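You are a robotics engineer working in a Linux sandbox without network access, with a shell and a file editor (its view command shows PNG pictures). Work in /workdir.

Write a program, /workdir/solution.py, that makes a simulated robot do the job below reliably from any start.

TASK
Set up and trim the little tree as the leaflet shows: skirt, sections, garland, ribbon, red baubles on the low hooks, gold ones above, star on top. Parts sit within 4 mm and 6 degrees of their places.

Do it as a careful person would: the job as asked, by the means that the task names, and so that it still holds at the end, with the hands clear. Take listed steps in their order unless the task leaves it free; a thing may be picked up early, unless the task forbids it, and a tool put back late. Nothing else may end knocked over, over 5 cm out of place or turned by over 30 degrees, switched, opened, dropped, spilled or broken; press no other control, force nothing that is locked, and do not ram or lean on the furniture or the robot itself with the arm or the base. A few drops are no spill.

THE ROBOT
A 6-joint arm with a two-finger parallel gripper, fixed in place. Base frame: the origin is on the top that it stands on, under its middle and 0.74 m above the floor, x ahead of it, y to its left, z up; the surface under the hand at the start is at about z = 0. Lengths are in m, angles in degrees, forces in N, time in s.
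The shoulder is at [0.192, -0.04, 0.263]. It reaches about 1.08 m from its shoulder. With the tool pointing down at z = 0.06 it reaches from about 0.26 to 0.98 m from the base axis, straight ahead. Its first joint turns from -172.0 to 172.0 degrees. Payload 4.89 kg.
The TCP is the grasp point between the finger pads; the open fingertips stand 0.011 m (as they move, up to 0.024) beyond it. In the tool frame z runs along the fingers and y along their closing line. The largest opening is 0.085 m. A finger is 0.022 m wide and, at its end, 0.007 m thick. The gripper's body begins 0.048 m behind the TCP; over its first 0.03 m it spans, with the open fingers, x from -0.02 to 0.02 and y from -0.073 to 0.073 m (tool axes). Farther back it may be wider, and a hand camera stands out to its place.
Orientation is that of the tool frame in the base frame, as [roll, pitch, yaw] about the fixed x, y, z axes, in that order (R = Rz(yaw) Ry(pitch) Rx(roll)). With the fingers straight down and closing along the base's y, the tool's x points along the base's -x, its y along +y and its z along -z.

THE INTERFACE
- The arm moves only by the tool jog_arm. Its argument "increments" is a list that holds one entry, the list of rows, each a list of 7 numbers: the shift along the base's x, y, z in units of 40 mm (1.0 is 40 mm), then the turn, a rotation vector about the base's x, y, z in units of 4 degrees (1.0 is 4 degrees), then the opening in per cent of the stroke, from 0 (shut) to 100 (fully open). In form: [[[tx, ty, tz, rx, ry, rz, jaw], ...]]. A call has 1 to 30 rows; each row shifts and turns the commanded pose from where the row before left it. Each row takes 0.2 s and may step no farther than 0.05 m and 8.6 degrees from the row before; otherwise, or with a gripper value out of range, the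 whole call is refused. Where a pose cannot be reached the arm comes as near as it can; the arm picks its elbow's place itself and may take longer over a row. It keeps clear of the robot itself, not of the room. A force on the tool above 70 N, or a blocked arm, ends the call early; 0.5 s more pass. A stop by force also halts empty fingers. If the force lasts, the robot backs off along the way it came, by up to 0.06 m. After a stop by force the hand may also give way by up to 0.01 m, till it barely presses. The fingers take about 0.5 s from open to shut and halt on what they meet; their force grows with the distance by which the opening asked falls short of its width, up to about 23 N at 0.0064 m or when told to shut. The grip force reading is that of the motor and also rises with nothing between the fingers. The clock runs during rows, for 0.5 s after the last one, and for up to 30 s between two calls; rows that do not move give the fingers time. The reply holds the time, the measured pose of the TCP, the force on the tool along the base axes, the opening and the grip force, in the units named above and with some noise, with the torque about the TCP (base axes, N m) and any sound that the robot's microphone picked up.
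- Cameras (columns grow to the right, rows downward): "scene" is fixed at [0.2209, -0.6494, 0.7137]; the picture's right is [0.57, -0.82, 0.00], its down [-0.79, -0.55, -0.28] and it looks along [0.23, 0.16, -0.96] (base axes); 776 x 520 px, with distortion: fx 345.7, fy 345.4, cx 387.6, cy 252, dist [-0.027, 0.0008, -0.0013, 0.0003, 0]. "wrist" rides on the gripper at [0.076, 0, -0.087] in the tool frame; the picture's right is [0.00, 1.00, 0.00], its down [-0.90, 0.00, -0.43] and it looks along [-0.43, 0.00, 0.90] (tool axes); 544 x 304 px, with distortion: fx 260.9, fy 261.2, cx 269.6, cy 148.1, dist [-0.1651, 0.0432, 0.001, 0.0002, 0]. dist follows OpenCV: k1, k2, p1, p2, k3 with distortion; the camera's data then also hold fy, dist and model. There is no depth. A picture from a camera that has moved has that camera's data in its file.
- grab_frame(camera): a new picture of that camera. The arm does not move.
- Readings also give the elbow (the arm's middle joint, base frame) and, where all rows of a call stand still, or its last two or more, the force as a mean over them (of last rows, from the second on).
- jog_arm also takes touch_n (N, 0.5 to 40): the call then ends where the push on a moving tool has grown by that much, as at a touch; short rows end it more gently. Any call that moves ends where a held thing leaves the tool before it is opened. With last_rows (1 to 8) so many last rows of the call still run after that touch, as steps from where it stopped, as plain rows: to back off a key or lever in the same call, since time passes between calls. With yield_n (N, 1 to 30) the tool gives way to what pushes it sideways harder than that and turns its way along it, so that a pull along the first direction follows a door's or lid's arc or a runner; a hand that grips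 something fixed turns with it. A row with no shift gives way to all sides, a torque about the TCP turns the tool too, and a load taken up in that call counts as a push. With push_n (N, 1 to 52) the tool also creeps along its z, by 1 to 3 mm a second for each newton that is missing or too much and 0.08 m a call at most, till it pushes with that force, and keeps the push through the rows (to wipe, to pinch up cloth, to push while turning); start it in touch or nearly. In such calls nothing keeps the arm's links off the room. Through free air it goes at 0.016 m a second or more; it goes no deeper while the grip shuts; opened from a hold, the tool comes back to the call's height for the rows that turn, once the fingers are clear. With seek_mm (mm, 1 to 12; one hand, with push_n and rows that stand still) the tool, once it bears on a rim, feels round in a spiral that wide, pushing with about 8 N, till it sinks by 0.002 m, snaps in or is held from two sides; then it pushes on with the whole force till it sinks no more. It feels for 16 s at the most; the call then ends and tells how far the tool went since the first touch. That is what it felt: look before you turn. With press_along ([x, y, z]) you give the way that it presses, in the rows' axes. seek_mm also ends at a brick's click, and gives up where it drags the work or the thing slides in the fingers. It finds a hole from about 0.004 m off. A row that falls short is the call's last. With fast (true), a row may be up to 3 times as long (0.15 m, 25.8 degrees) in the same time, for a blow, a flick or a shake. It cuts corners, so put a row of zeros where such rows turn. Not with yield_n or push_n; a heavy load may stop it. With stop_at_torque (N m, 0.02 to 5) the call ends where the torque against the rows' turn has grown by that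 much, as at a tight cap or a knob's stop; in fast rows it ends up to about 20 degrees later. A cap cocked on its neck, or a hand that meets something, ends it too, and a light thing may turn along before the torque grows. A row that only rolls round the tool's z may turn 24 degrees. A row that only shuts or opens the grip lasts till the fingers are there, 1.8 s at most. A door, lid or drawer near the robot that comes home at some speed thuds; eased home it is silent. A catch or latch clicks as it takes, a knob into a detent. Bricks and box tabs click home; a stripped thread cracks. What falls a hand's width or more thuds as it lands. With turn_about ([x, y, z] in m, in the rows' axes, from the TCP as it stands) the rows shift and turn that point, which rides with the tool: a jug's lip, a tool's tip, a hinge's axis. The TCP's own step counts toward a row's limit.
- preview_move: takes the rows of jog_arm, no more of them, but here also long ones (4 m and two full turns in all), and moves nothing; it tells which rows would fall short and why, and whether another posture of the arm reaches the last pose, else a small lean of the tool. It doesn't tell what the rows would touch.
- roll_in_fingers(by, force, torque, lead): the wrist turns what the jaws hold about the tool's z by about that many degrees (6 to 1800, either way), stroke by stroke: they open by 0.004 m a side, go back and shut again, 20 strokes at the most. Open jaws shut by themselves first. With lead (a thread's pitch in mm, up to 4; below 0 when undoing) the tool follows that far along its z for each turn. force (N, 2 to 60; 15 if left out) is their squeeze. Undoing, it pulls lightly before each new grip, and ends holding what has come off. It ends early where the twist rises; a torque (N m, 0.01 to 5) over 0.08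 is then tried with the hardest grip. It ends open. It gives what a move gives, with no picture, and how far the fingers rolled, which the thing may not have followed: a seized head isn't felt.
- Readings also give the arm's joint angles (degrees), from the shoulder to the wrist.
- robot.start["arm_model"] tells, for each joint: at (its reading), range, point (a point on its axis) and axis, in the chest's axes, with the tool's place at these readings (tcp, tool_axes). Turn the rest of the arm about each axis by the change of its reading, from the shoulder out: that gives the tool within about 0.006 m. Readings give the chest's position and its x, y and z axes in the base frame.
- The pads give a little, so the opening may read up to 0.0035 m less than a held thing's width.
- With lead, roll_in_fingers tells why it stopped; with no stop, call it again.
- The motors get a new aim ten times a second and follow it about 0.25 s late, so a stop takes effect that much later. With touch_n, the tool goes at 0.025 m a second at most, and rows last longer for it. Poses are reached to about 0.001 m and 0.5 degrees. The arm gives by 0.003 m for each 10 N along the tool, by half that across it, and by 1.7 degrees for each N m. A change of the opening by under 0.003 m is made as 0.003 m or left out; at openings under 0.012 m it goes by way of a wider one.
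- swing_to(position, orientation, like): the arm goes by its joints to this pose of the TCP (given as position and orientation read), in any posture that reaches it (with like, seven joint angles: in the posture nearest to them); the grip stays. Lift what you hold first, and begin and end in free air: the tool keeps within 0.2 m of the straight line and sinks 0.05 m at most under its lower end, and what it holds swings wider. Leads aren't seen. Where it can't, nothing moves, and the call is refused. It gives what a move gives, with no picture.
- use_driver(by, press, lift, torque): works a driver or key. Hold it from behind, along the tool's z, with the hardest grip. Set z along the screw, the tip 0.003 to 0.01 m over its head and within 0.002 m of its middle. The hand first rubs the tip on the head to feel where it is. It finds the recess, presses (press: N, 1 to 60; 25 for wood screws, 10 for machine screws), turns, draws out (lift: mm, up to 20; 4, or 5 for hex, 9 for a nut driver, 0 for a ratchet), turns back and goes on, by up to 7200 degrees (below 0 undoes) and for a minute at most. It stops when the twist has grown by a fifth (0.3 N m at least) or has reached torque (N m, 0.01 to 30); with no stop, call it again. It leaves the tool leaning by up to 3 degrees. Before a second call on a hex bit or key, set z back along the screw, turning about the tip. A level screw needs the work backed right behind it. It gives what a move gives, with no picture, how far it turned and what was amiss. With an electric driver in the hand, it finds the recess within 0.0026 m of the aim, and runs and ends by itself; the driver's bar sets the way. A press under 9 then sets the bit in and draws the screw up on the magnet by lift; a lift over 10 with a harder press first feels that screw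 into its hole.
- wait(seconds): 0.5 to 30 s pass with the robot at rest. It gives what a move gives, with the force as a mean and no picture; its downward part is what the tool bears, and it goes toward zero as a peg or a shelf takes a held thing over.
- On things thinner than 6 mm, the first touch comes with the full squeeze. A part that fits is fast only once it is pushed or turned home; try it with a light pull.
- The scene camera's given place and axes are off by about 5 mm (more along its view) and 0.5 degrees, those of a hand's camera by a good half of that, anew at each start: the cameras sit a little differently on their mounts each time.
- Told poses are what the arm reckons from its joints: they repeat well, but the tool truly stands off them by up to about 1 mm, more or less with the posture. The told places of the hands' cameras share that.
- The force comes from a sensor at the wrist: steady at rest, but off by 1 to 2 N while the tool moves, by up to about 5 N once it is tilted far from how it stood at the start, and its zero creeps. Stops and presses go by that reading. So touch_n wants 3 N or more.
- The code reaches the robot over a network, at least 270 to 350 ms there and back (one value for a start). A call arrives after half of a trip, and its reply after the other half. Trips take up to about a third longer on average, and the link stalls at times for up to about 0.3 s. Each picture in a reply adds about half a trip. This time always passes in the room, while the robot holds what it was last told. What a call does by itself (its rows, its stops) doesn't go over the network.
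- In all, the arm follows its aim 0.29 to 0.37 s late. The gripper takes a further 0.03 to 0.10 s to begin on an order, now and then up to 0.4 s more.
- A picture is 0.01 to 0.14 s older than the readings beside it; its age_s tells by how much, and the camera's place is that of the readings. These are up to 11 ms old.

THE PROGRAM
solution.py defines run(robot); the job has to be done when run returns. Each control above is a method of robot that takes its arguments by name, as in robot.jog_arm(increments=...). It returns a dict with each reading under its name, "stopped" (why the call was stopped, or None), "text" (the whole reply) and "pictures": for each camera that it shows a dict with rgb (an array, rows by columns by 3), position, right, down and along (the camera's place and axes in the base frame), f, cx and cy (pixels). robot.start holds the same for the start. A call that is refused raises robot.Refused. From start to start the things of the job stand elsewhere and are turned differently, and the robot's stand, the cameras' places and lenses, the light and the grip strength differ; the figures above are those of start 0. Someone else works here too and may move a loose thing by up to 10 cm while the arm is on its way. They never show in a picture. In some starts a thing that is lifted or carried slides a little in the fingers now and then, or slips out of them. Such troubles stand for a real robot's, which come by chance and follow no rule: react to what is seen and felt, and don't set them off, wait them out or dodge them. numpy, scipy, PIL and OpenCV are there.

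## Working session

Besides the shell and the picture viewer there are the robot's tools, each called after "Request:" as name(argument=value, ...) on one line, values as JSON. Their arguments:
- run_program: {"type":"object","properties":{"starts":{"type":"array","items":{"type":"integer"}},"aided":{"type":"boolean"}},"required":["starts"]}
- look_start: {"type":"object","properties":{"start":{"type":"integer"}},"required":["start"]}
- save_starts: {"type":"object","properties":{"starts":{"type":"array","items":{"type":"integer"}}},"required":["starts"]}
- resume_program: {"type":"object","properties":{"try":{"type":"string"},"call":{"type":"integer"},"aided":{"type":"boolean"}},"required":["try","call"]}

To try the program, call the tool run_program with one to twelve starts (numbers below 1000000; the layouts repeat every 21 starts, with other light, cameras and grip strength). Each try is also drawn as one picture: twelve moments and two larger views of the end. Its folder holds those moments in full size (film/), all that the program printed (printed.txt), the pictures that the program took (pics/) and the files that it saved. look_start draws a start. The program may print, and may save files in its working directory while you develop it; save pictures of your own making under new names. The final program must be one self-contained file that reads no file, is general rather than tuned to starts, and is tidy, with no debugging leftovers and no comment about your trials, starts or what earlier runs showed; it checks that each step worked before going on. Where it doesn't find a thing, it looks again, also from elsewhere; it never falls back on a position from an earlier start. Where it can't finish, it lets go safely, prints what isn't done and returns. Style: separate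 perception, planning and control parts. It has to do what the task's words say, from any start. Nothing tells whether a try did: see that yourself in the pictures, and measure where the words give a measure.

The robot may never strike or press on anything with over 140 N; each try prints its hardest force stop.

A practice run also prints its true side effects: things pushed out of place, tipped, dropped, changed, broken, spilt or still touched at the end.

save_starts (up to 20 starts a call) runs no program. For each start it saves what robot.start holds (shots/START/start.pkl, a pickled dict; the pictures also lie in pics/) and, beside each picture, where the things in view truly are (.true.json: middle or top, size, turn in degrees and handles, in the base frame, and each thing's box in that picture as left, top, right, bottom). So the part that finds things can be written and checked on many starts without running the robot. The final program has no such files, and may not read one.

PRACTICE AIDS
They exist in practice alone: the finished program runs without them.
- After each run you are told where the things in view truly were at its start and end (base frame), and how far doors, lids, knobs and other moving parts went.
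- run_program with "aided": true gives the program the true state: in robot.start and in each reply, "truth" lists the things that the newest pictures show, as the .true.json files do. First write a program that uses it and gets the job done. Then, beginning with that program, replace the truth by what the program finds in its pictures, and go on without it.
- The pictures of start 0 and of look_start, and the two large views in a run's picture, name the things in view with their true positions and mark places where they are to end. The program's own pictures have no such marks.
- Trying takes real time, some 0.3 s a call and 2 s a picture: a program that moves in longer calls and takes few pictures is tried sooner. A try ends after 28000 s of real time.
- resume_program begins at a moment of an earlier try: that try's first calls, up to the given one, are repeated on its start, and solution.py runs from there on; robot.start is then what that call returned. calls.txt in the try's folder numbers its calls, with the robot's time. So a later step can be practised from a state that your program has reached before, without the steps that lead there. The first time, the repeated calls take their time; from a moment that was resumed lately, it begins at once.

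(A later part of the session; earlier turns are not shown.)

```bash
cd /workdir; cat src/26_leaflet.py src/28_scene.py src/30_plan.py
```

```text
def matched_points(first, second):
    """Points in space of the marks that two pictures both show."""
    sift, rays = cv2.SIFT_create(contrastThreshold=0.02), []
    features = [sift.detectAndCompute(view.data["rgb"][..., 1].copy(), np.isfinite(view.cues[0]).astype(np.uint8))
                for view in (first, second)]
    if min(len(spots) for spots, _ in features) < 2:
        return np.zeros((0, 3))
    pairs = [best for best, other in cv2.BFMatcher().knnMatch(features[0][1], features[1][1], k=2)
             if best.distance < 0.8 * other.distance]
    for view, (spots, _), which in zip((first, second), features, ("queryIdx", "trainIdx")):
        rays.append(view.rays(np.array([spots[getattr(pair, which)].pt for pair in pairs]).reshape(-1, 2)))
    base, normal = second.eye.p - first.eye.p, np.cross(*rays)
    squares = np.sum(normal ** 2, 1) + 1e-12
    along = np.sum(np.cross(base, rays[1]) * normal, 1) / squares
    sound = (np.abs(normal @ base) < 0.002 * np.sqrt(squares)) & (along > 0.1) & (squares > 0.01)
    return (first.eye.p + along[:, None] * rays[0])[sound]


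def find_leaflet(views):
    """The middle of the leaflet's lower edge, with x the way that it faces; None if its print is not seen."""
    points = np.vstack([matched_points(a, b) for a, b in zip(views, views[1:])])
    points = points[(points[:, 2] > 0.012) & (points[:, 2] < LEAFLET_HEIGHT)]
    best = []
    for yaw in np.arange(-180, 180, 1.0):
        feet = points @ heading(yaw) + points[:, 2] * np.tan(np.radians(LEAFLET_LEAN))
        together = np.abs(feet[:, None] - feet) < 0.004
        if len(feet) and together.sum(1).max() > len(best):
            best, facing = np.flatnonzero(together[together.sum(1).argmax()]), yaw
            foot = feet[best].mean()
    if len(best) < 25:
        return None
    ends = np.sort(points[best] @ heading(facing + 90))[[1, -2]]
    if np.ptp(ends) < 0.75 * LEAFLET_WIDTH:
        return None
    return upright(foot * heading(facing) + ends.mean() * heading(facing + 90), facing)


LEAST_SHARE = {"stand": 0.45, "skirt": 0.4, "large": 0.15, "middle": 0.15, "small": 0.16, "garland": 0.35,
               "ribbon": 0.2, "tray": 0.25, "red": 0.25, "gold": 0.25, "star": 0.1,
               "ball": 0.58, "loop": 0.25, "fallen star": 0.3, "tree": 0.26}
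EVERYWHERE = np.append(WORK_LOW + WORK_HIGH, 0) / 2, np.linalg.norm(WORK_HIGH - WORK_LOW) / 2      # centre and radius


def convincing(fix, what):
    return fix is not None and fix.hits > 4 and fix.share > LEAST_SHARE[what]


def calibrate(sightings):
    """Fits the camera's seat on its mount to round parts, each given with views from several sides.

    Moves the parts to where they were measured, and returns the least share of any view of the first one.
    """
    pairs = [(view, k, part) for k, (part, views) in enumerate(sightings) for view in views]

    def frames(x):
        shifts = x[6:].reshape(-1, 2) @ np.eye(2, 3)
        return [part.frame.shifted(shift) for (part, _), shift in zip(sightings, shifts)]

    doubt = np.append(doubts(3, 3, 3, 0.5, 0.5, 0.5), [0.004] * 2 * len(sightings))
    x, counts = adjust([(view, outline_of(part.kind)) for view, _, part in pairs],
                       lambda x: [(view.told @ nudge(x[:6])).inverse() @ frames(x)[k] for view, k, _ in pairs], doubt, 6)
    pairs[0][0].camera.mount = nudge(x[:6])
    for (part, _), frame in zip(sightings, frames(x)):
        part.frame = frame
    return min(hits / max(sought, 1) for hits, sought in counts[:len(sightings[0][1])])


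class Scene:
    """Where the things of the job are, as far as the pictures have shown."""

    def __init__(self):
        self.parts = {kind: Part(kind + " section" * (kind in SECTIONS), kind)
                      for kind in ("skirt", "stand") + SECTIONS + RINGS}
        for k, pocket in enumerate(POCKETS):
            kind = BAUBLES[k // 4]
            self.parts[f"{kind} {k % 4 + 1}"] = Part(f"{kind} bauble {k % 4 + 1}", kind, seat=Frame(pocket))
        self.parts["star"] = Part("star", "star", seat=Frame(TRAY_STAR))
        self.tray = self.leaflet = None
        self.places = []       # where parts have stood, and so there is table top

    def of_kind(self, *kinds):
        return [part for part in self.parts.values() if part.kind in kinds]

    def others(self, part):
        return [other for other in self.parts.values() if other is not part and other.frame is not None]

    @property
    def in_pockets(self):
        return [part for part in self.of_kind(*BAUBLES) if part.seat is not None]

    def hung_on(self, section):
        return [part for part in self.of_kind(*BAUBLES) if part.hook is not None and TIER[part.kind] == section.kind]

    def accept(self, part, fix, what=None):
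        """Takes a fix for the place of a part if it is convincing, and tells whether it was."""
        if convincing(fix, what or part.kind):
            part.frame, part.astray = fix.frame, False
            return True
        return False

    def spot_level(self, part, views, centre, radius):
        """Seeks a round part that stands on the table. Tells whether it was found."""
        points = table_grid(centre * [1, 1, 0], radius, 0.006)
        for other in self.others(part):
            if other.frame.p[2] < 0.05 and not other.fitted:
                points = points[np.linalg.norm((points - other.frame.p)[:, :2], axis=1) > 0.8 * other.shape.radius]
        unmoved = part.frame and close_in(views, part.kind, part.frame, False)
        return self.accept(part, best_of(filter(None, [unmoved, find_level(views, part.kind, points)])))

    def spot_kit(self, views):
        """Seeks the loose parts, which stand on the table, and the tray. Tells whether all of them are known now."""
        for part in self.parts.values():
            if not part.fitted and part.kind not in TRINKETS:
                self.spot_level(part, views, *(EVERYWHERE if part.frame is None else (part.frame.p, 0.03)))
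        self.spot_tray(views, *EVERYWHERE)
        return all(part.frame is not None for part in self.parts.values())

    def spot_fallen(self, part, views, centre, radius, closely=False):
        """Seeks a part that may lie in any way, also on other things. Tells whether it was found.

        Which way a bauble's loop points is made out only in views taken closely.
        """
        points = table_grid(centre * [1, 1, 0], radius, 0.004 if part.kind in TRINKETS else 0.006)
        relief = Relief(self.others(part), self.tray)
        views = [view.without(other for other in self.others(part) if other.kind in BAUBLES) for view in views]
        if part.kind in BAUBLES:
            if not self.accept(part, find_ball(views, part.kind, points, relief), "ball"):
                return False
            part.astray = True
            return not closely or np.linalg.norm(part.middle - centre) > 0.02 or self.accept(part, find_loop(views, part.middle), "loop")
        if part.kind == "star":
            return self.accept(part, find_star(views, points, relief), "fallen star")
        level = find_level(views, part.kind, points)
        fixes = [find_propped(views, part.kind, points, relief)] if radius < 0.3 else []
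        if level:
            fixes += [replace(level, hits=1.2 * level.hits), close_in(views, part.kind, level.frame, True)]
        if level and part.kind == "ribbon":
            fixes.append(close_in(views, part.kind, level.frame @ RIBBON_INVERTED, False))
        return self.accept(part, best_of(filter(None, fixes)))

    def spot_tray(self, views, centre, radius):
        """Seeks the tray, which tells where the parts in it are. Tells whether it was found."""
        outline = tray_outline(self.in_pockets)
        fix = self.tray and measure(views, outline, self.tray, doubts(3, 3, 0, 0, 0, 2))
        if not convincing(fix, "tray"):
            fix = find_tray(views, outline, centre * [1, 1, 0], radius)
        if convincing(fix, "tray"):
            self.tray = fix.frame
            for part in self.parts.values():
                if part.seat is not None:
                    part.frame = self.tray @ part.seat
        return convincing(fix, "tray")

    def spot_tree(self, views):
        """Seeks the tree by its foot. If it has clearly been moved, notes it and tells so."""
        foot, what = (self.parts["skirt"], "tree") if self.parts["skirt"].fitted else (self.parts["stand"], "stand")
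        near = close_in(views, foot.kind, foot.frame, False)
        far = find_level(views, foot.kind, table_grid(foot.frame.p, 0.13, 0.006))
        fix = far if far and far.hits > 1.5 * near.hits else near
        shift = (fix.frame.p - foot.frame.p) * [1, 1, 0]
        if not convincing(fix, what) or np.linalg.norm(shift) < 0.004:
            return False
        for part in self.parts.values():
            if part.fitted:
                part.frame = part.frame.shifted(shift)
        return True

    def refine(self, part, views):
        """Measures a resting part where it is taken to be. Tells whether it is there."""
        pivot, turning = Frame(part.middle, part.frame.R), 2 * bool(part.shape.period)
        if part.kind in BAUBLES:
            doubt = doubts(1, 1, 0.7, 3, 3, 4) if part.astray else doubts(1, 1, 0.7, 0.7, 0.7, 1.5)
        elif part.seat is not None:
            doubt = doubts(0.7, 0.7, 0, 0, 0, 2)
        elif part.frame.on_table:
            doubt = doubts(2, 2, 0, 0, 0, turning)
        else:
            doubt = doubts(1.5, 1.5, 1.5, 2, 2, turning)
        return self.accept(part, measure(views, outline_of(part.kind), part.frame, doubt, pivot))

    def confirm(self, part, *views):
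        """Measures a part that should be in its place on the tree. Tells whether it is there."""
        if part.kind in BAUBLES:
            return self.accept(part, measure_hanging(*views, part.kind, part.frame))
        if part.shape.hook:
            return self.accept(part, measure_section(views, trimmed_outline(part, self.hung_on(part)), part.frame))
        doubt = doubts(4, 4, 1, 2, 2, 0) if part.kind in RINGS else doubts(1.5, 1.5, 1, 0, 0, 3 * bool(part.shape.period))
        return self.accept(part, measure(views, outline_of(part.kind), part.frame, doubt))

# ======================================================================================
# Planning
# ======================================================================================

FROM_ABOVE = -20.0         # the hand's lean at which the camera looks straight down
APPROACH = 0.045           # how far the hand goes straight before a grip


def solve_arm(p, R):
    """Joint angles and link points for many hand poses; NaN where a pose is out of reach."""
    z = R[:, :, 2]
    wrist = p - TOOL_LENGTH * z
    w = wrist - SHOULDER
    with np.errstate(invalid="ignore"):
        q1 = np.arctan2(w[:, 1], w[:, 0]) - np.arcsin(WRIST_OFFSET / np.hypot(w[:, 0], w[:, 1]))
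        out, side = heading(np.degrees(q1)), heading(np.degrees(q1) + 90)
        q5 = np.arccos(np.sum(z * side, 1))
        slope = np.arctan2(np.sum(z * out, 1), z[:, 2]) % (2 * np.pi) - np.pi / 2
        link = np.sin(slope)[:, None] * out + np.cos(slope)[:, None] * UP
        reach, rise = np.sum((w - WRIST_LINK * link) * out, 1), (w - WRIST_LINK * link)[:, 2]
        q3 = np.arccos((reach ** 2 + rise ** 2 - UPPER_ARM ** 2 - FOREARM ** 2) / (2 * UPPER_ARM * FOREARM))
    q2 = np.arctan2(reach, rise) - np.arctan2(FOREARM * np.sin(q3), UPPER_ARM + FOREARM * np.cos(q3))
    q6 = np.arctan2(np.sum(np.cross(-link, R[:, :, 0]) * z, 1), np.sum(-link * R[:, :, 0], 1))
    angles = np.degrees(np.stack([q1, q2, q3, q2 + q3 - slope + np.pi / 2, q5, q6], 1))
    elbow = SHOULDER + UPPER_ARM * (np.sin(q2)[:, None] * out + np.cos(q2)[:, None] * UP)
    return angles, (wrist, link, side, elbow)


def arm_spheres(wrist, link, side, elbow):
    """Spheres (poses, spheres, 4) round the wrist links, and round the forearm and upper arm."""
    def chain(a, b, r0, r1, n):
        t = np.linspace(0, 1, n)[None, :, None]
        return np.concatenate([a[:, None] * (1 - t) + b[:, None] * t,
                               np.broadcast_to(r0 + (r1 - r0) * t, (len(a), n, 1))], 2)
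    knee = wrist - WRIST_LINK * link
    near = [chain(wrist, knee - 0.02 * link, 0.044, 0.044, 4), chain(knee, knee - 0.15 * side, 0.044, 0.044, 5)]
    far = [chain(knee - 0.127 * side, elbow, 0.042, 0.052, 11),
           chain(elbow + 0.14 * side, SHOULDER + 0.14 * side, 0.074, 0.078, 9)]
    return np.concatenate(near, 1), np.concatenate(far, 1)


def mast_room(p, wrist, link, side, elbow):
    """How much further the arm keeps from the mast on its stand than the robot demands."""
    knee = wrist - WRIST_LINK * link
    end = knee - 0.127 * side
    guards = [(p, 0.16)] + [(knee - along * side, 0.076) for along in (0.0, 0.075, 0.15)]
    guards += [(end + share * (elbow - end), keep) for share, keep in ((1 / 6, 0.105), (1 / 2, 0.076), (5 / 6, 0.091))]
    return np.min([np.linalg.norm(point[:, :2] - MAST, axis=1) - keep for point, keep in guards], 0)


def hand_spheres(gap):
    """Spheres in the tool frame that cover the fingers, the gripper's body and the camera."""
    g, tip = gap / 2, fingertip(gap)
    fingers, body = [], []
    for s in (-1, 1):
        for x in (-1, 1):
            fingers += [(0.0078 * x, s * (g + 0.0035), tip - 0.003 - 0.009 * k, 0.0036) for k in range(4)]
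            fingers += [(0.004 * x, s * (g + 0.008), tip - back, 0.0047) for back in (0.012, 0.022, 0.032)]
            fingers += [(0.011 * x, s * (g + 0.008), tip - 0.046, 0.0085),
                        (0.005 * x, s * (g + 0.024), tip - 0.048, 0.008)]
        joint, driver = np.array([g + 0.024, tip - 0.048]), np.array([0.061, -0.072 - 0.25 * g])
        for t, x, radius in ((0.2, -0.005, 0.009), (0.2, 0.005, 0.009), (0.4, 0, 0.012), (0.7, 0, 0.012), (1.0, 0, 0.012)):
            y, z = joint + t * (driver - joint)
            body.append((x, s * y, z, radius))
        body += [(0, s * 0.018, -0.07, 0.022), (0, s * 0.018, -0.09, 0.025),
                 (-0.042, s * 0.008, -0.094, 0.016), (-0.042, s * 0.008, -0.11, 0.016)]
    body += [(0, 0, -z, 0.04) for z in np.arange(0.13, 0.28, 0.028)]
    body += [(0.082, 0, -0.099, 0.021), (0.055, 0, -0.115, 0.014)]
    return np.array(fingers + body)


def load_spheres(kind, held):
    """Spheres in the tool frame that cover a part in the hand."""
    return placed_spheres(part_spheres(kind), *stacked([held]))[0]


class Obstacles:
    """Distances, up to FAR, from spheres to the table, the robot's stand, the leaflet, the tray and the parts."""
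    FAR = 0.05

    def __init__(self, parts, tray=None, leaflet=None, ground=0.0):
        self.ground = ground
        self.boxes = [PLATE]
        if tray is not None:
            self.boxes.append((tray.raised(TRAY_HALF[2]), TRAY_HALF))
        if leaflet is not None:
            sheet = leaflet @ Frame(np.zeros(3), turn([0, -LEAFLET_LEAN, 0])) @ upright([-0.02, 0, LEAFLET_HEIGHT / 2])
            self.boxes.append((sheet, np.array([0.025, LEAFLET_WIDTH / 2 + 0.015, LEAFLET_HEIGHT / 2 + 0.003])))
        self.parts = [part for part in parts if part.frame is not None]

    def clearance(self, spheres):
        """Least distance for each pose, given spheres as (poses, spheres, 4)."""
        rooms = [np.minimum((spheres[..., 2] - spheres[..., 3]).min(1), self.FAR)]
        rooms += [box_clearance(*box, spheres) for box in self.boxes] + [part_clearance(part, spheres) for part in self.parts]
        return np.minimum.reduce(rooms)


def box_clearance(frame, half, spheres):
    """Least distance from a box for each pose, given spheres as (poses, spheres, 4)."""
    d = np.abs((spheres[..., :3].reshape(-1, 3) - frame.p) @ frame.R) - half
    outside = np.maximum(d, 0)
    distances = np.sqrt(np.einsum("ij,ij->i", outside, outside)) + np.minimum(d.max(1), 0)
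    return (distances.reshape(spheres.shape[:2]) - spheres[..., 3]).min(1)


def part_clearance(part, spheres):
    """Least distance from one part for each pose, given spheres as (poses, spheres, 4)."""
    strokes, extras = np.array(part.shape.outline), np.array(part_extras(part.kind)).reshape(-1, 4)
    size = max(np.hypot(strokes[:, 0:4:2], strokes[:, 1:4:2]).max(), np.linalg.norm(extras[:, :3], axis=1).max(initial=0))
    offsets = spheres[..., :3] - part.frame.p
    near = np.einsum("nki,nki->nk", offsets, offsets) < (size + spheres[..., 3] + Obstacles.FAR) ** 2
    local = offsets[near] @ part.frame.R
    r, z = np.hypot(local[:, 0], local[:, 1]), local[:, 2]
    best = (pair_distances(local, extras[:, :3]) - extras[:, 3]).min(1, initial=1.0)
    for r0, z0, r1, z1, thick in strokes:
        dr, dz = r1 - r0, z1 - z0
        t = np.clip(((r - r0) * dr + (z - z0) * dz) / (dr * dr + dz * dz + 1e-12), 0, 1)
        best = np.minimum(best, np.hypot(r - r0 - t * dr, z - z0 - t * dz) - thick)
    distances = np.full(near.shape, Obstacles.FAR)
    distances[near] = best - spheres[..., 3][near]
    return distances.min(1)


def pair_distances(a, b):
    squares = np.sum(a * a, -1)[..., :, None] + np.sum(b * b, -1)[..., None, :] - 2 * a @ np.swapaxes(b, -1, -2)
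    return np.sqrt(np.maximum(squares, 0))


def placed_spheres(spheres, p, R):
    centres = spheres[:, :3] @ np.swapaxes(R, 1, 2) + p[:, None]
    return np.concatenate([centres, np.broadcast_to(spheres[:, 3:], (len(p), len(spheres), 1))], 2)


def sphere_clearance(a, b):
    return (pair_distances(a[..., :3], b[..., :3]) - a[..., 3:] - b[..., None, :, 3]).min((1, 2))


def body_room(hand, near, far):
    """How much further hand and arm keep from the rest of the robot than it demands."""
    return np.minimum.reduce([sphere_clearance(hand, far) - 0.01, sphere_clearance(hand, COLUMN) - 0.012,
                              sphere_clearance(near, COLUMN) - 0.024, box_clearance(*PLATE, hand) - 0.002,
                              box_clearance(*PLATE, np.concatenate([near, far[:, :4]], 1)) - 0.025])


def clearances(poses, gap, obstacles, load=None):
    """For each hand pose the least distance of robot and load from everything; -1 if out of reach.

    Coming close to the robot's own limits, for which it reckons with open fingers, counts as a small distance.
    """
    p, R = stacked(poses)
    angles, links = solve_arm(p, R)
    slack = np.minimum(0.003 * np.minimum(angles - JOINT_LOW, JOINT_HIGH - angles).min(1), mast_room(p, *links))
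    good, result = slack > 0, np.full(len(poses), -1.0)
    if not good.any():
        return result
    near, far = arm_spheres(*(link[good] for link in links))
    hand, open_hand = (placed_spheres(np.vstack([hand_spheres(g)] + ([] if load is None else [load])), p[good], R[good]) for g in (gap, STROKE))
    slack = np.minimum(slack[good], body_room(open_hand, near, far))
    room = np.minimum.reduce([obstacles.clearance(hand), (hand[..., 2] - hand[..., 3]).min(1) - obstacles.ground,
                              obstacles.clearance(np.concatenate([near, far], 1)) - 0.01, 2 * slack - 0.003])
    result[good] = np.where(slack > -0.004, room, -1)
    return result


def straight(a, b, step=0.01, angle=3.0):
    """Poses along the straight way from a (left out) to b."""
    spin_by = Rotation.from_matrix(b.R @ a.R.T).as_rotvec(degrees=True)
    n = int(np.ceil(max(np.linalg.norm(b.p - a.p) / step, np.linalg.norm(spin_by) / angle, 1)))
    t = np.arange(1, n + 1)[:, None] / n
    return [Frame(p, R @ a.R) for p, R in zip(a.p + t * (b.p - a.p), turn(t * spin_by))]


def polar(pose):
    """A hand pose as radius, azimuth, height, yaw from the azimuth, lean and roll."""
    yaw, lean, roll = hand_angles(pose)
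    wrist = pose.p - TOOL_LENGTH * pose.R[:, 2] - SHOULDER
    forbidden = bearing(wrist) - np.degrees(np.arcsin(min(1, WRIST_OFFSET / np.hypot(*wrist[:2]))))
    azimuth = bearing(pose.p - SHOULDER)
    return np.array([np.hypot(*(pose.p - SHOULDER)[:2]), azimuth, pose.p[2],
                     (yaw - forbidden) % 360 + forbidden - azimuth, lean, roll])


def polar_way(nodes):
    steps = []
    for a, b in zip(nodes, nodes[1:]):
        d = np.abs(b - a)
        length = np.linalg.norm([d[0], np.radians(d[1]) * max(a[0], b[0]), d[2]])
        n = int(np.ceil(max(length / 0.012, (d[1] + d[3]) / 6, d[4] / 5, d[5] / 5)))
        steps += [a + (b - a) * k / n for k in range(1, n + 1)]
    radius, azimuth, z, yaw, lean, roll = np.array(steps or nodes).T
    points = SHOULDER * [1, 1, 0] + radius[:, None] * heading(azimuth) + z[:, None] * UP
    return [Frame(p, R) for p, R in zip(points, hand_turns(azimuth + yaw, lean, roll))]


def candidate_ways(start, goal):
    """Nodes of ways from start to goal, the shortest first. They rise, swing wide, straighten the hand or sidestep."""
    a, b = polar(start), polar(goal)
    heights = [0.0] + [z for z in np.arange(0.08, 0.56, 0.04) if z > min(a[2], b[2])]
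    rng = np.random.default_rng(0)

    def nodes(first, last, height, radius, straighten):
        way = np.array([a, first, first, first, last, last, last, b])
        way[2:6, 2] = np.maximum(way[2:6, 2], height)
        if radius:
            way[3:5, 0] = radius
        if straighten:
            way[3:5, 4:] = 0.0
        return way

    def sidestep(pose):
        if rng.random() < 0.5:
            return polar(pose.backed(rng.choice([0.0, 0.0, 0.03, 0.06, 0.1])))
        node = polar(pose.shifted(rng.uniform(0.02, 0.09) * heading(rng.uniform(0, 360)) + rng.uniform(0, 0.02) * UP))
        if rng.random() < 0.5:
            node[2:5] += rng.uniform(0, 0.06), rng.uniform(-25, 25), -rng.uniform(0, 0.6) * node[4]
        return node

    def length(way):
        steps = np.diff(way, axis=0)
        return np.linalg.norm(steps[:, :3] * [1, np.radians(a[0] + b[0]) / 2, 1], axis=1).sum() + 0.001 * np.abs(steps[:, 4]).sum()

    ways = [nodes(a, b, *style) for style in product(heights, (0, 0.55), (False, True))]
    ways += [nodes(sidestep(start), sidestep(goal), rng.choice(heights), rng.choice([0, 0, 0, 0.35, 0.42, 0.55, 0.7]), k % 3 == 0)
             for k in range(400)]
    return sorted(ways, key=length)


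def clear_ways(start, goal, gap, obstacles, load=None):
    """Clear ways for the hand that go over or round things where they must: the roomy ones first, by length."""
    ends = clearances([start, goal], gap, obstacles, load)
    if ends[1] <= -1:
        return

    def lack(way):
        """The share of the wanted room that the way lacks. Close to its ends it may be as near to things as they are."""
        points = np.array([pose.p for pose in way])
        needed, wanted = (np.minimum(*[max(room, -0.01) - 0.002 + gain * np.linalg.norm(points - end.p, axis=1)
                                       for room, end in zip(ends, (start, goal))]).clip(max=most)
                          for gain, most in ((0.12, 0.0), (0.25, 0.025)))
        room = clearances(way, gap, obstacles, load)
        return np.inf if np.any(room < needed) else np.max((wanted - room) / np.maximum(wanted, 0.004))

    narrow, least = [], np.inf
    for nodes in candidate_ways(start, goal):
        way = polar_way(nodes)[:-1] + [goal]
        angles, _ = solve_arm(*stacked([start] + way))
        if not np.all(np.abs(np.diff(angles, axis=0)) < 25) or lack(way[::4]) >= least:
            continue
        short = lack(way)
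        if short <= 0:
            yield way
        elif short < least:
            narrow, least = [way] + narrow, short
    yield from narrow


def withdrawing_ways(pose, gap, obstacles, load):
    """Short ways out of a narrow place, the best first: up or back, or else to a side."""
    outwards = [pose.raised(0.04), pose.backed(0.04), pose.backed(0.03).raised(0.02)]
    ways = [straight(pose, end, 0.005) for end in outwards + [pose.shifted(0.03 * direction) for direction in all_round(30)[:16]]]
    merits = [np.minimum(clearances(way, gap, obstacles, load), 0.01).mean() + 0.004 * (k < len(outwards)) for k, way in enumerate(ways)]
    return [ways[k] for k in np.argsort(merits)[::-1]]


def viewing_poses(target, distance, yaw, lean, obstacles, loose_yaw=None):
    """Clear hand poses from which the camera sees the target above the fingers, the best first.

    They look as nearly as they can like a hand at yaw and lean. With loose_yaw only the line of sight
    counts, and the hand rather stays near that yaw.
    """
    sight = CAMERA_AT + distance * turn([0, 6, 0]) @ CAMERA_LOOKS
    poses = [hand_pose(target, yaw + a, b) for a in np.arange(-180, 180, 15) for b in lean % 10 + np.arange(-60, 51, 10)]
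    poses = [pose.shifted(-pose.R @ sight) for pose in poses]
    line_of_sight, wanted = unit(sight - CAMERA_AT), hand_pose(target, yaw, lean)

    def cost(pose):
        askew = np.degrees(np.linalg.norm((pose.R - wanted.R) @ line_of_sight))
        return askew + (0.5 * abs(wrap(pose.yaw - yaw)) if loose_yaw is None else 0.04 * abs(wrap(pose.yaw - loose_yaw)))

    rooms = np.minimum(clearances(poses, 0.0, obstacles), clearances(poses, STROKE, obstacles))
    return sorted((pose for pose, room in zip(poses, rooms) if room > 0.022), key=cost)


def slanting_poses(target, distance, yaw, obstacles, blinds):
    """Clear hand poses that look down aslant at a target, the best first: near this yaw, and with no blinds in the way."""
    poses = [pose for further in (0.0, 0.05) for pose in viewing_poses(target, distance + further, yaw, FROM_ABOVE, obstacles)]
    if not poses:
        return []
    lines = np.array([pose(CAMERA_AT) - target for pose in poses])
    rays = target + unit(lines)[:, None] * np.arange(0.03, 0.2, 0.01)[:, None]
    hidden = blinds.clearance(np.concatenate([rays, np.zeros_like(rays[..., :1])], -1)) < 0.012
    costs = 100 * hidden + np.abs(np.degrees(np.arccos(unit(lines)[:, 2])) - 40) + 600 * np.linalg.norm(lines, axis=1)
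    costs += [0.05 * abs(wrap(pose.yaw - yaw)) + 0.3 * abs(hand_angles(pose)[1]) for pose in poses]
    return [poses[k] for k in np.argsort(costs)]


def checking_views(part, axis):
    """Target, distance, yaw and lean of the views in which a part on the tree can be checked."""
    if part.kind in BAUBLES:
        outward = bearing(part.frame.p - axis)
        return [(part.frame(0.05 * UP), 0.22, outward, 30)] + [(part.middle, 0.2, outward + side, 25) for side in (25, -25)]
    if part.kind == "star":
        return [(part.middle, 0.18, part.frame.yaw + side, lean) for side, lean in ((0, 10), (180, 10), (90, 30), (270, 30))]
    if part.kind == "small":
        return [(part.frame(0.03 * UP), 0.3, yaw, 30) for yaw in (180, 90, 0, -90)]
    return [(part.frame.p, 0.2 + 1.1 * part.shape.radius, 90 * k, FROM_ABOVE + 12 * k) for k in range(4)]


def effort(a, b):
    """Roughly how far the hand has to go between two poses, in metres."""
    d = polar(b) - polar(a)
    return float(np.linalg.norm(b.p - a.p) + 0.002 * (abs(d[1] + d[3]) + abs(d[4]) + abs(d[5])))
```

```bash
cd /workdir; cat src/35_grips.py src/40_arm.py
```

```text
@dataclass(frozen=True, eq=False)
class Grip:
    hand: Frame        # in the frame of the part
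    width: float
    opening: float     # before the grip
    release: float     # opening that lets it go
    cost: float
    sink: float = 0.0  # how far the loosened fingers have to slide down before they can open
    retreat: float = 0.06      # how far the hand then goes straight back

    @property
    def held(self):
        return self.hand.inverse()


def pinch(point, yaw, lean, width, depth=0.0, roll=0.0):
    """The hand with its fingertips this deep past a point."""
    hand = Frame(np.array(point, float), turn(roll * heading(yaw)) @ hand_turns(yaw, lean, 0.0))
    return hand.backed(fingertip(width) - depth)


def dip(lean):
    """How far the corner of a leaning fingertip lies below its middle."""
    return 0.011 * abs(np.sin(np.radians(lean)))


def trunk_grips(kind):
    lowest, width, leans = {"skirt": (0.029, 0.033, (0, 15, -15)), "large": (0.058, 0.019, (0, 15, 25, 35, -20)),
                            "middle": (0.0525, 0.019, (0, 15, 25, -20)), "small": (0.076, 0.010, (0, 20, -20))}[kind]
    for lean, yaw in product(leans, np.arange(0.0, 360, 15)):
        yield Grip(pinch((lowest + dip(lean)) * UP, yaw, lean, width), width, width + 0.024, width + 0.018,
                   0.006 * abs(lean) + 0.1 * (lean < 0))


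def ring_grips(kind):
    """By the wall, with the pads flat on it."""
    for lean, yaw, side in product((0, -15, 15, -25, 25, -35, 35, -45, 45), np.arange(0.0, 360, 15), (1, -1)):
        if kind == "garland":
            point = 0.064 * heading(yaw) + (0.002 + dip(lean)) * UP
            yield Grip(pinch(point, yaw + 90 * side, lean, 0.011), 0.011, 0.03, 0.021, 0.03 * abs(lean))
        else:
            up_wall = UP * np.cos(np.radians(RIBBON_SLOPE)) - heading(yaw) * np.sin(np.radians(RIBBON_SLOPE))
            point = 0.0508 * heading(yaw) + (0.0095 + dip(lean)) * up_wall - 0.00015 * lean * heading(yaw + 90 * side)
            yield Grip(pinch(point, yaw + 90 * side, lean, 0.004, roll=-side * RIBBON_SLOPE), 0.004, 0.015, 0.013, 0.006 * abs(lean))


def ball_grip(centre, yaw, lean, roll, cost):
    """By a bauble's ball, near the lower corner of the pads."""
    hand = pinch(centre, yaw, lean, 0.028, 0.004, roll)
    return Grip(hand.shifted(-0.004 * np.sign(lean) * hand.R[:, 0]), 0.028, 0.0345, 0.037, cost, retreat=0.045)


def bauble_grips(kind):
    """With the loop between or beside the fingers. Those in which the camera sees the loop edge on cost most."""
    for lean, askew, side in product((26, 33, 41, 49, -26, -33, -41, -49, -57, -65), (0, -15, 15, -30, 30, -45, 45), (90, -90)):
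        cost = 0.01 * abs(askew) + 0.004 * abs(abs(lean) - 35) + 0.3 * (lean < 0) + 0.4 * (-45 < lean < -30)
        yield ball_grip(BALL_RADIUS * UP, side + askew, lean, 0.0, cost)


def spare_grips(part):
    """More grips for a fallen star, or for a bauble: those are from above whichever way it lies, clear of its loop."""
    if part.kind == "star":
        return [star_front_grip(way * lean, side + askew)
                for lean, way, side, askew in product((68, 80, 94, 108, 122), (1, -1), (90, -90), (0, 12, -12, 24, -24))]
    leans = (0, 13, 20, 26, 33, 41, 49, 57, 65, 72)
    grips = [ball_grip(part.middle, yaw, lean, roll, 0.6 + 0.03 * abs(roll))
             for lean, yaw, roll in product(np.unique([leans, np.negative(leans)]), np.arange(0, 360, 7.5), (0, 8, -8))]
    rooms = part_clearance(part, placed_spheres(hand_spheres(grips[0].width), *stacked([grip.hand for grip in grips])))
    return [replace(grip, hand=part.frame.inverse() @ grip.hand) for grip, room in zip(grips, rooms) if room > -0.001]


def star_front_grip(lean, side):
    """By the sleeve, under the points."""
    return Grip(pinch(0.0118 * UP, side, lean, 0.018, 0.003), 0.018, 0.026, 0.028, 1.5, sink=0.007, retreat=0.021)


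def star_grips(kind):
    """By the sleeve: with a finger on each face of the star, or else from the front, under its points.

    Those in which the camera looks down the star's axis cost more.
    """
    for lean, askew, side in product((15, 30, 45, 55, 65, -15, -30, -45, -55, -65), (0, -12, 12, -20, 20), (0, 180)):
        if abs(askew) < 15 or abs(lean) > 50:
            yield Grip(pinch((0.006 + dip(lean)) * UP, side + askew, lean, 0.018), 0.018, 0.03, 0.026,
                       0.004 * abs(lean - 20) + 0.03 * abs(askew) + 0.3 * (-50 < lean < -20))
    for lean, side in product((-68, 68, -80, 80), (90, -90)):
        yield star_front_grip(lean, side)


@cache
def grips_for(kind):
    maker = ring_grips if kind in RINGS else bauble_grips if kind in BAUBLES else star_grips if kind == "star" else trunk_grips
    return list(maker(kind))


def threading_shifts(out):
    """Where a bauble passes, from its place on a hook that points out: its loop goes over the tip, inwards, and down."""
    return [along * out + up * UP for along, up in ((0.032, 0.0188), (0.016, 0.0188), (0, 0.0095), (0, 0.0015))]


def hanging_entries(section, k):
    """Ways of a bauble on to a hook, one for each way round."""
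    hung = hung_frame(section, k)
    return [[hung.shifted(shift) @ turned(spin(side)) for shift in threading_shifts(-hung.R[:, 1])] for side in (0, 180)]


def stacking_entries(kind, tree):
    """Ways of a part down the tree's axis, one for each turn that it may have there."""
    shape = KINDS[kind]
    above, rest = (0.075, 0.005 + 0.002 * (kind == "ribbon")) if kind in RINGS else (shape.sleeve + (0.035 if kind == "skirt" else 0.012), 0.0)
    yaws = np.arange(0, 360, 90 if shape.period >= 90 else 15)
    return [[tree @ upright((shape.seat + z) * UP, yaw) for z in (above, (above + rest) / 2, rest)] for yaw in yaws]


def resting_frames(kind, pockets, places):
    """A bauble or the star lying flat on these places of the table, and a bauble upright in these pockets."""
    flat = STAR_LYING if kind == "star" else BAUBLE_LYING
    frames = [upright(place, yaw) @ flat @ turned(spin(side)) for place, yaw, side in product(places, range(0, 360, 90), (0, 180))]
    return frames + [upright(pocket, yaw) for pocket, yaw in product(pockets, range(0, 360, 30)) if kind in BAUBLES]


def staging_frames(bauble, places):
    """A bauble, tilted as it is now, on these places of the table with its loop pointing away from the robot."""
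    lying = bauble.frame.shifted(BALL_RADIUS * UP - bauble.middle)
    return [upright(place, bearing(place - SHOULDER) - bearing(lying.R[:, 2]) + aside) @ lying
            for place, aside in product(places, (0, 45, -45))]


def pushing_ways(point, direction, run_up, obstacles):
    """Clear ways on which the side of the shut fingers comes down and then pushes along a direction up to a point."""
    for roll, side in product((0, 20, -20, 35, -35, 50, -50), (1, -1)):
        hand = hand_pose(point - 0.011 * direction, bearing(side * direction), 0.0, roll).backed(fingertip(0.0))
        start = hand.shifted(-run_up * direction)
        way = [start.backed(APPROACH), start.backed(APPROACH / 2), start, hand]
        if clearances(way[:-1], 0.0, obstacles).min() > 0.001:
            yield way


def risk(room):
    """What a clearance costs: nothing when it is ample, without limit when things overlap."""
    return np.where(room < -0.003, np.inf, 2 * np.exp(-np.maximum(room, -0.003) / 0.004) + np.exp(-np.abs(room) / 0.02))


def leaving_poses(part, hand):
    """The way on which the hand takes a part from where it rests."""
    if part.hook is not None:
        return [hand.shifted(shift) for shift in threading_shifts(-heading(part.frame.yaw + 90))[-2::-1]]
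    if part.kind in BAUBLES:
        return [hand.raised(0.009), hand.raised(0.009).backed(0.025)]
    return [hand.raised(0.008), hand.raised(0.03 if part.kind == "star" else 0.02)]


def placing_poses(entry, grip):
    """The hand's way in with a part, and its way out again."""
    hands = [frame @ grip.hand for frame in entry]
    return hands + [hands[-1].backed(grip.retreat * k / 3) for k in (1, 2, 3)]


def rooms(groups, gap, obstacles, spots=(), loads=None):
    """The least clearance in each of several equally long groups of hand poses.

    Column 0 is that from the obstacles; one more column follows for each of the parts in spots.
    """
    poses = [pose for group in groups for pose in group]
    columns = [clearances(poses, gap, obstacles)]
    if spots:
        hand = placed_spheres(hand_spheres(gap), *stacked(poses))
        columns += [part_clearance(spot, hand) for spot in spots]
    least = np.stack(columns, 1).reshape(len(groups), -1, len(columns)).min(1)
    if loads is not None:
        least = np.minimum(least, np.stack([obstacles.clearance(loads)] + [part_clearance(s, loads) for s in spots], 1))
    return least


def taking_rooms(part, grips, obstacles, spots=()):
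    """The rooms of the hand and of the lifted part for each grip. A bauble's loop needs room all along its way."""
    hands = [part.frame @ grip.hand for grip in grips]
    groups = [[hand.backed(APPROACH * k / 4) for k in range(5)] + leaving_poses(part, hand) for hand in hands]
    p, R = stacked([group[-1] @ grip.held for group, grip in zip(groups, grips)])
    loads = [placed_spheres(part_spheres(part.kind), p, R)]
    if part.kind in BAUBLES and part.hook is None:
        lifted = leaving_poses(part, part.frame)[0].p
        loads += [placed_spheres(np.array(part_extras(part.kind)), lifted + share * (p - lifted), R) for share in (0, 0.25, 0.5, 0.75)]
    return rooms(groups, grips[0].opening, obstacles, spots, np.concatenate(loads, 1))


def placing_costs(entries, grip, obstacles):
    return risk(rooms([placing_poses(entry, grip) for entry in entries], grip.release, obstacles)[:, 0])


def rank_entries(entries, grip, obstacles, hand):
    """Those entries that are clear, the roomiest and the nearest to the hand first."""
    costs = placing_costs(entries, grip, obstacles) + [0.1 * effort(hand, entry[0] @ grip.hand) for entry in entries]
    return [entries[k] for k in np.argsort(costs) if np.isfinite(costs[k])]


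def eased_entries(entries, grip, planned, obstacles):
    """Clear entries for a bauble that sits aslant in the hand. Where room is short, it goes on its hook aslant."""
    slant = Rotation.from_matrix(planned.hand.R @ grip.held.R).as_rotvec(degrees=True)
    top, ranked = upright((LOOP_Z + LOOP_RADIUS) * UP), []
    for share, entry in product((0.0, 0.3, 0.6, 1.0), entries):
        entry = [frame @ top @ turned(turn(share * slant)) @ top.inverse() for frame in entry]
        ranked.append((placing_costs([entry], grip, obstacles)[0] + 0.1 * share * np.linalg.norm(slant), entry))
    return [entry for cost, entry in sorted(ranked, key=lambda item: item[0]) if np.isfinite(cost)]


def rank_grips(part, grips, entries, obstacles, count):
    """The best grips for a part, each after its cost: the hand is clear both where it takes it and where it sets it."""
    costs = risk(taking_rooms(part, grips, obstacles)[:, 0]) + [grip.cost for grip in grips] if grips else []
    ranked = []
    for k in np.argsort(costs):
        if np.isinf(costs[k]) or (len(ranked) >= count and costs[k] > ranked[count - 1][0]):
            break
        cost = costs[k] + placing_costs(entries, grips[k], obstacles).min()
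        if np.isfinite(cost):
            ranked = sorted(ranked + [(cost, grips[k])], key=lambda item: item[0])
    return ranked[:count]


EASY_COST, SHIFTING_COST = 3.3, 7.0        # of a grip with room to spare, and of setting a bauble down elsewhere first


def hanging_grips(part, entries, obstacles):
    """The grips with which a bauble is better hung at once than set down elsewhere first."""
    ranked = rank_grips(part, grips_for(part.kind), entries, obstacles, 10)
    if not ranked or ranked[0][0] > EASY_COST:
        ranked += rank_grips(part, spare_grips(part), entries, obstacles, 10)
    return [grip for cost, grip in ranked if cost < SHIFTING_COST]


def resting_entries(part, pockets, places, entries, obstacles):
    """Ever wider choices of ways to set a bauble or the star down.

    First come those after which it is easiest to take for one of its entries; the last only bring it into the open.
    """
    grips, frames = grips_for(part.kind), resting_frames(part.kind, pockets, places)
    later = np.array([grip.cost + placing_costs(entries, grip, obstacles).min() for grip in grips])
    grips, later = list(compress(grips, later <= later.min() + 3.0)), later[later <= later.min() + 3.0]
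    costs = np.array([np.min(later + risk(taking_rooms(replace(part, frame=frame), grips, obstacles)[:, 0])) for frame in frames])
    choices = [list(compress(frames, costs < costs.min() + slack)) for slack in (1.0, 4.0)]
    if part.kind in BAUBLES:
        choices.append(staging_frames(part, places))
    return [[[frame.raised(0.03), frame.raised(0.002)] for frame in choice] for choice in choices if choice]


def plan_hanging(baubles, section, hooks, obstacles):
    """The choices of bauble and hook to go on with, each after the cost of hanging them all.

    The obstacles leave these baubles out.
    """
    grips = grips_for(baubles[0].kind)
    entries = [hanging_entries(section, k) for k in hooks]
    spots = baubles + [Part("", baubles[0].kind, pair[0][-1]) for pair in entries]
    taking = [taking_rooms(bauble, grips, obstacles, spots) for bauble in baubles]
    hanging = [rooms([placing_poses(pair[int(grip.hand.R[1, 2] < 0)], grip) for grip in grips], grips[0].release, obstacles, spots,
                     np.array([[(*frame(BALL_RADIUS * UP), BALL_RADIUS) for frame in pair[0]]])) for pair in entries]
    own = np.array([grip.cost for grip in grips])
    suits_lying = np.array([abs(hand_angles(grip.hand)[1]) > 40 for grip in grips])

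    @cache
    def options(left, free):
        found = []
        for b, h in product(left, free):
            present = [0] + [1 + k for k in left - {b}] + [1 + len(baubles) + k for k in range(len(hooks)) if k not in free]
            placing = own + risk(hanging[h][:, present].min(1))
            at_once = np.min(placing + risk(taking[b][:, present].min(1)))
            by_shifting = SHIFTING_COST + min(placing[suits_lying].min(), placing.min() + 4.0, 50.0)
            later = options(left - {b}, free - {h})
            found.append((min(at_once, by_shifting) + (0.99 * later[0][0] if later else 0), b, h))
        return sorted(found)

    return [(cost, baubles[b], hooks[h]) for cost, b, h in options(frozenset(range(len(baubles))), frozenset(range(len(hooks))))]


def trimming_cost(tree, trinkets, tray, leaflet):
    """How hard it will be to hang all baubles on the tree if it stands and is turned like this."""
    built = {kind: Part(kind, kind, tree.raised(KINDS[kind].seat)) for kind in ("skirt",) + SECTIONS + RINGS}
    total = 0.0
    for kind, waiting in (("red", ("gold", "star")), ("gold", ("star",))):
        others = list(built.values()) + [part for part in trinkets if part.kind in waiting]
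        if kind == "gold":
            others += [Part("", "red", hung_frame(built["large"], k)) for k in range(4)]
        baubles = [part for part in trinkets if part.kind == kind]
        total += plan_hanging(baubles, built[TIER[kind]], range(4), Obstacles(others, tray, leaflet))[0][0]
    return total

# ======================================================================================
# Control
# ======================================================================================

class Failure(Exception):
    """A step did not work as planned."""


class Arm:
    """Turns ways and grips into the robot's calls and keeps its newest readings."""

    def __init__(self, robot):
        self.robot = robot
        self.reading = robot.start
        self.opening = min(self.gap, STROKE)
        self.aim = self.pose

    @property
    def pose(self):
        R = Rotation.from_euler("xyz", self.reading["orientation"], degrees=True).as_matrix()
        return Frame(np.array(self.reading["position"], float), R)

    @property
    def gap(self):
        return float(self.reading["finger_gap"])

    def holds(self, width):
        """Whether the fingers have stopped on a thing of this width."""
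        return abs(self.gap - width) < 0.003 and self.gap > EMPTY_GAP

    def rows(self, poses):
        rows = []
        for last, pose in zip([self.aim] + poses, poses):
            spin_by = Rotation.from_matrix(pose.R @ last.R.T).as_rotvec(degrees=True)
            rows.append([float(v) for v in (*((pose.p - last.p) / 0.04), *(spin_by / 4), 100 * self.opening / STROKE)])
        return rows

    def can_follow(self, way, then=()):
        """Whether the robot itself finds a way, and the poses that follow it, to be in its reach."""
        poses = [way[k] for k in np.unique(np.linspace(0, len(way) - 1, 30 - len(then)).round().astype(int))]
        try:
            return "fall short" not in self.robot.preview_move(increments=[self.rows(poses + list(then))])["text"]
        except self.robot.Refused:
            return False

    def jog(self, poses, **options):
        """One row for each pose. Tells whether all rows ran."""
        rows = self.rows(poses)
        for first in range(0, len(rows), 30):
            self.reading = self.robot.jog_arm(increments=[rows[first:first + 30]], **options)
            if self.reading["stopped"]:
                self.aim = self.pose
                return False
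        self.aim = poses[-1]
        return True

    def follow(self, way, step):
        """Runs along a way in rows of this length (one for all of it, or one for each leg), starting and stopping smoothly."""
        poses, angle = [self.aim] + list(way), np.clip(300 * step, 3.0, 7.5)
        turns = Rotation.from_matrix([f.R for f in poses])
        points = np.array([f.p for f in poses])
        cost = np.maximum(np.linalg.norm(np.diff(points, axis=0), axis=1) / step,
                          np.degrees((turns[1:] * turns[:-1].inv()).magnitude()) / angle) + 1e-6
        marks = np.concatenate([[0], np.cumsum(cost)])
        n = int(np.ceil(marks[-1] + 2))
        pace = np.minimum(np.minimum(np.arange(1, n + 1), np.arange(n, 0, -1)) / 3, 1)
        at = np.minimum(np.cumsum(pace) / pace.sum(), 1) * marks[-1]
        rows = [Frame(np.array([np.interp(s, marks, points[:, k]) for k in range(3)]), R)
                for s, R in zip(at, Slerp(marks, turns)(at).as_matrix())]
        return self.jog(rows + rows[-1:])

    def reckon(self):
        """In free air the measured pose is the commanded one: this takes out what has crept in."""
        self.aim = self.pose

    def feel(self, pose, force, step=0.0015):
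        """Creeps straight to a pose. Tells whether it met something on the way."""
        way = straight(self.aim, pose, step)
        return not self.jog(way, touch_n=force)

    def grip(self, opening):
        self.opening = float(np.clip(opening, 0, STROKE))
        self.jog([self.aim])

    def rest(self):
        """Lets the arm come to rest."""
        self.reading = self.robot.wait(seconds=0.5)

    def picture(self):
        return self.robot.grab_frame(camera="wrist")["pictures"]["wrist"]
```

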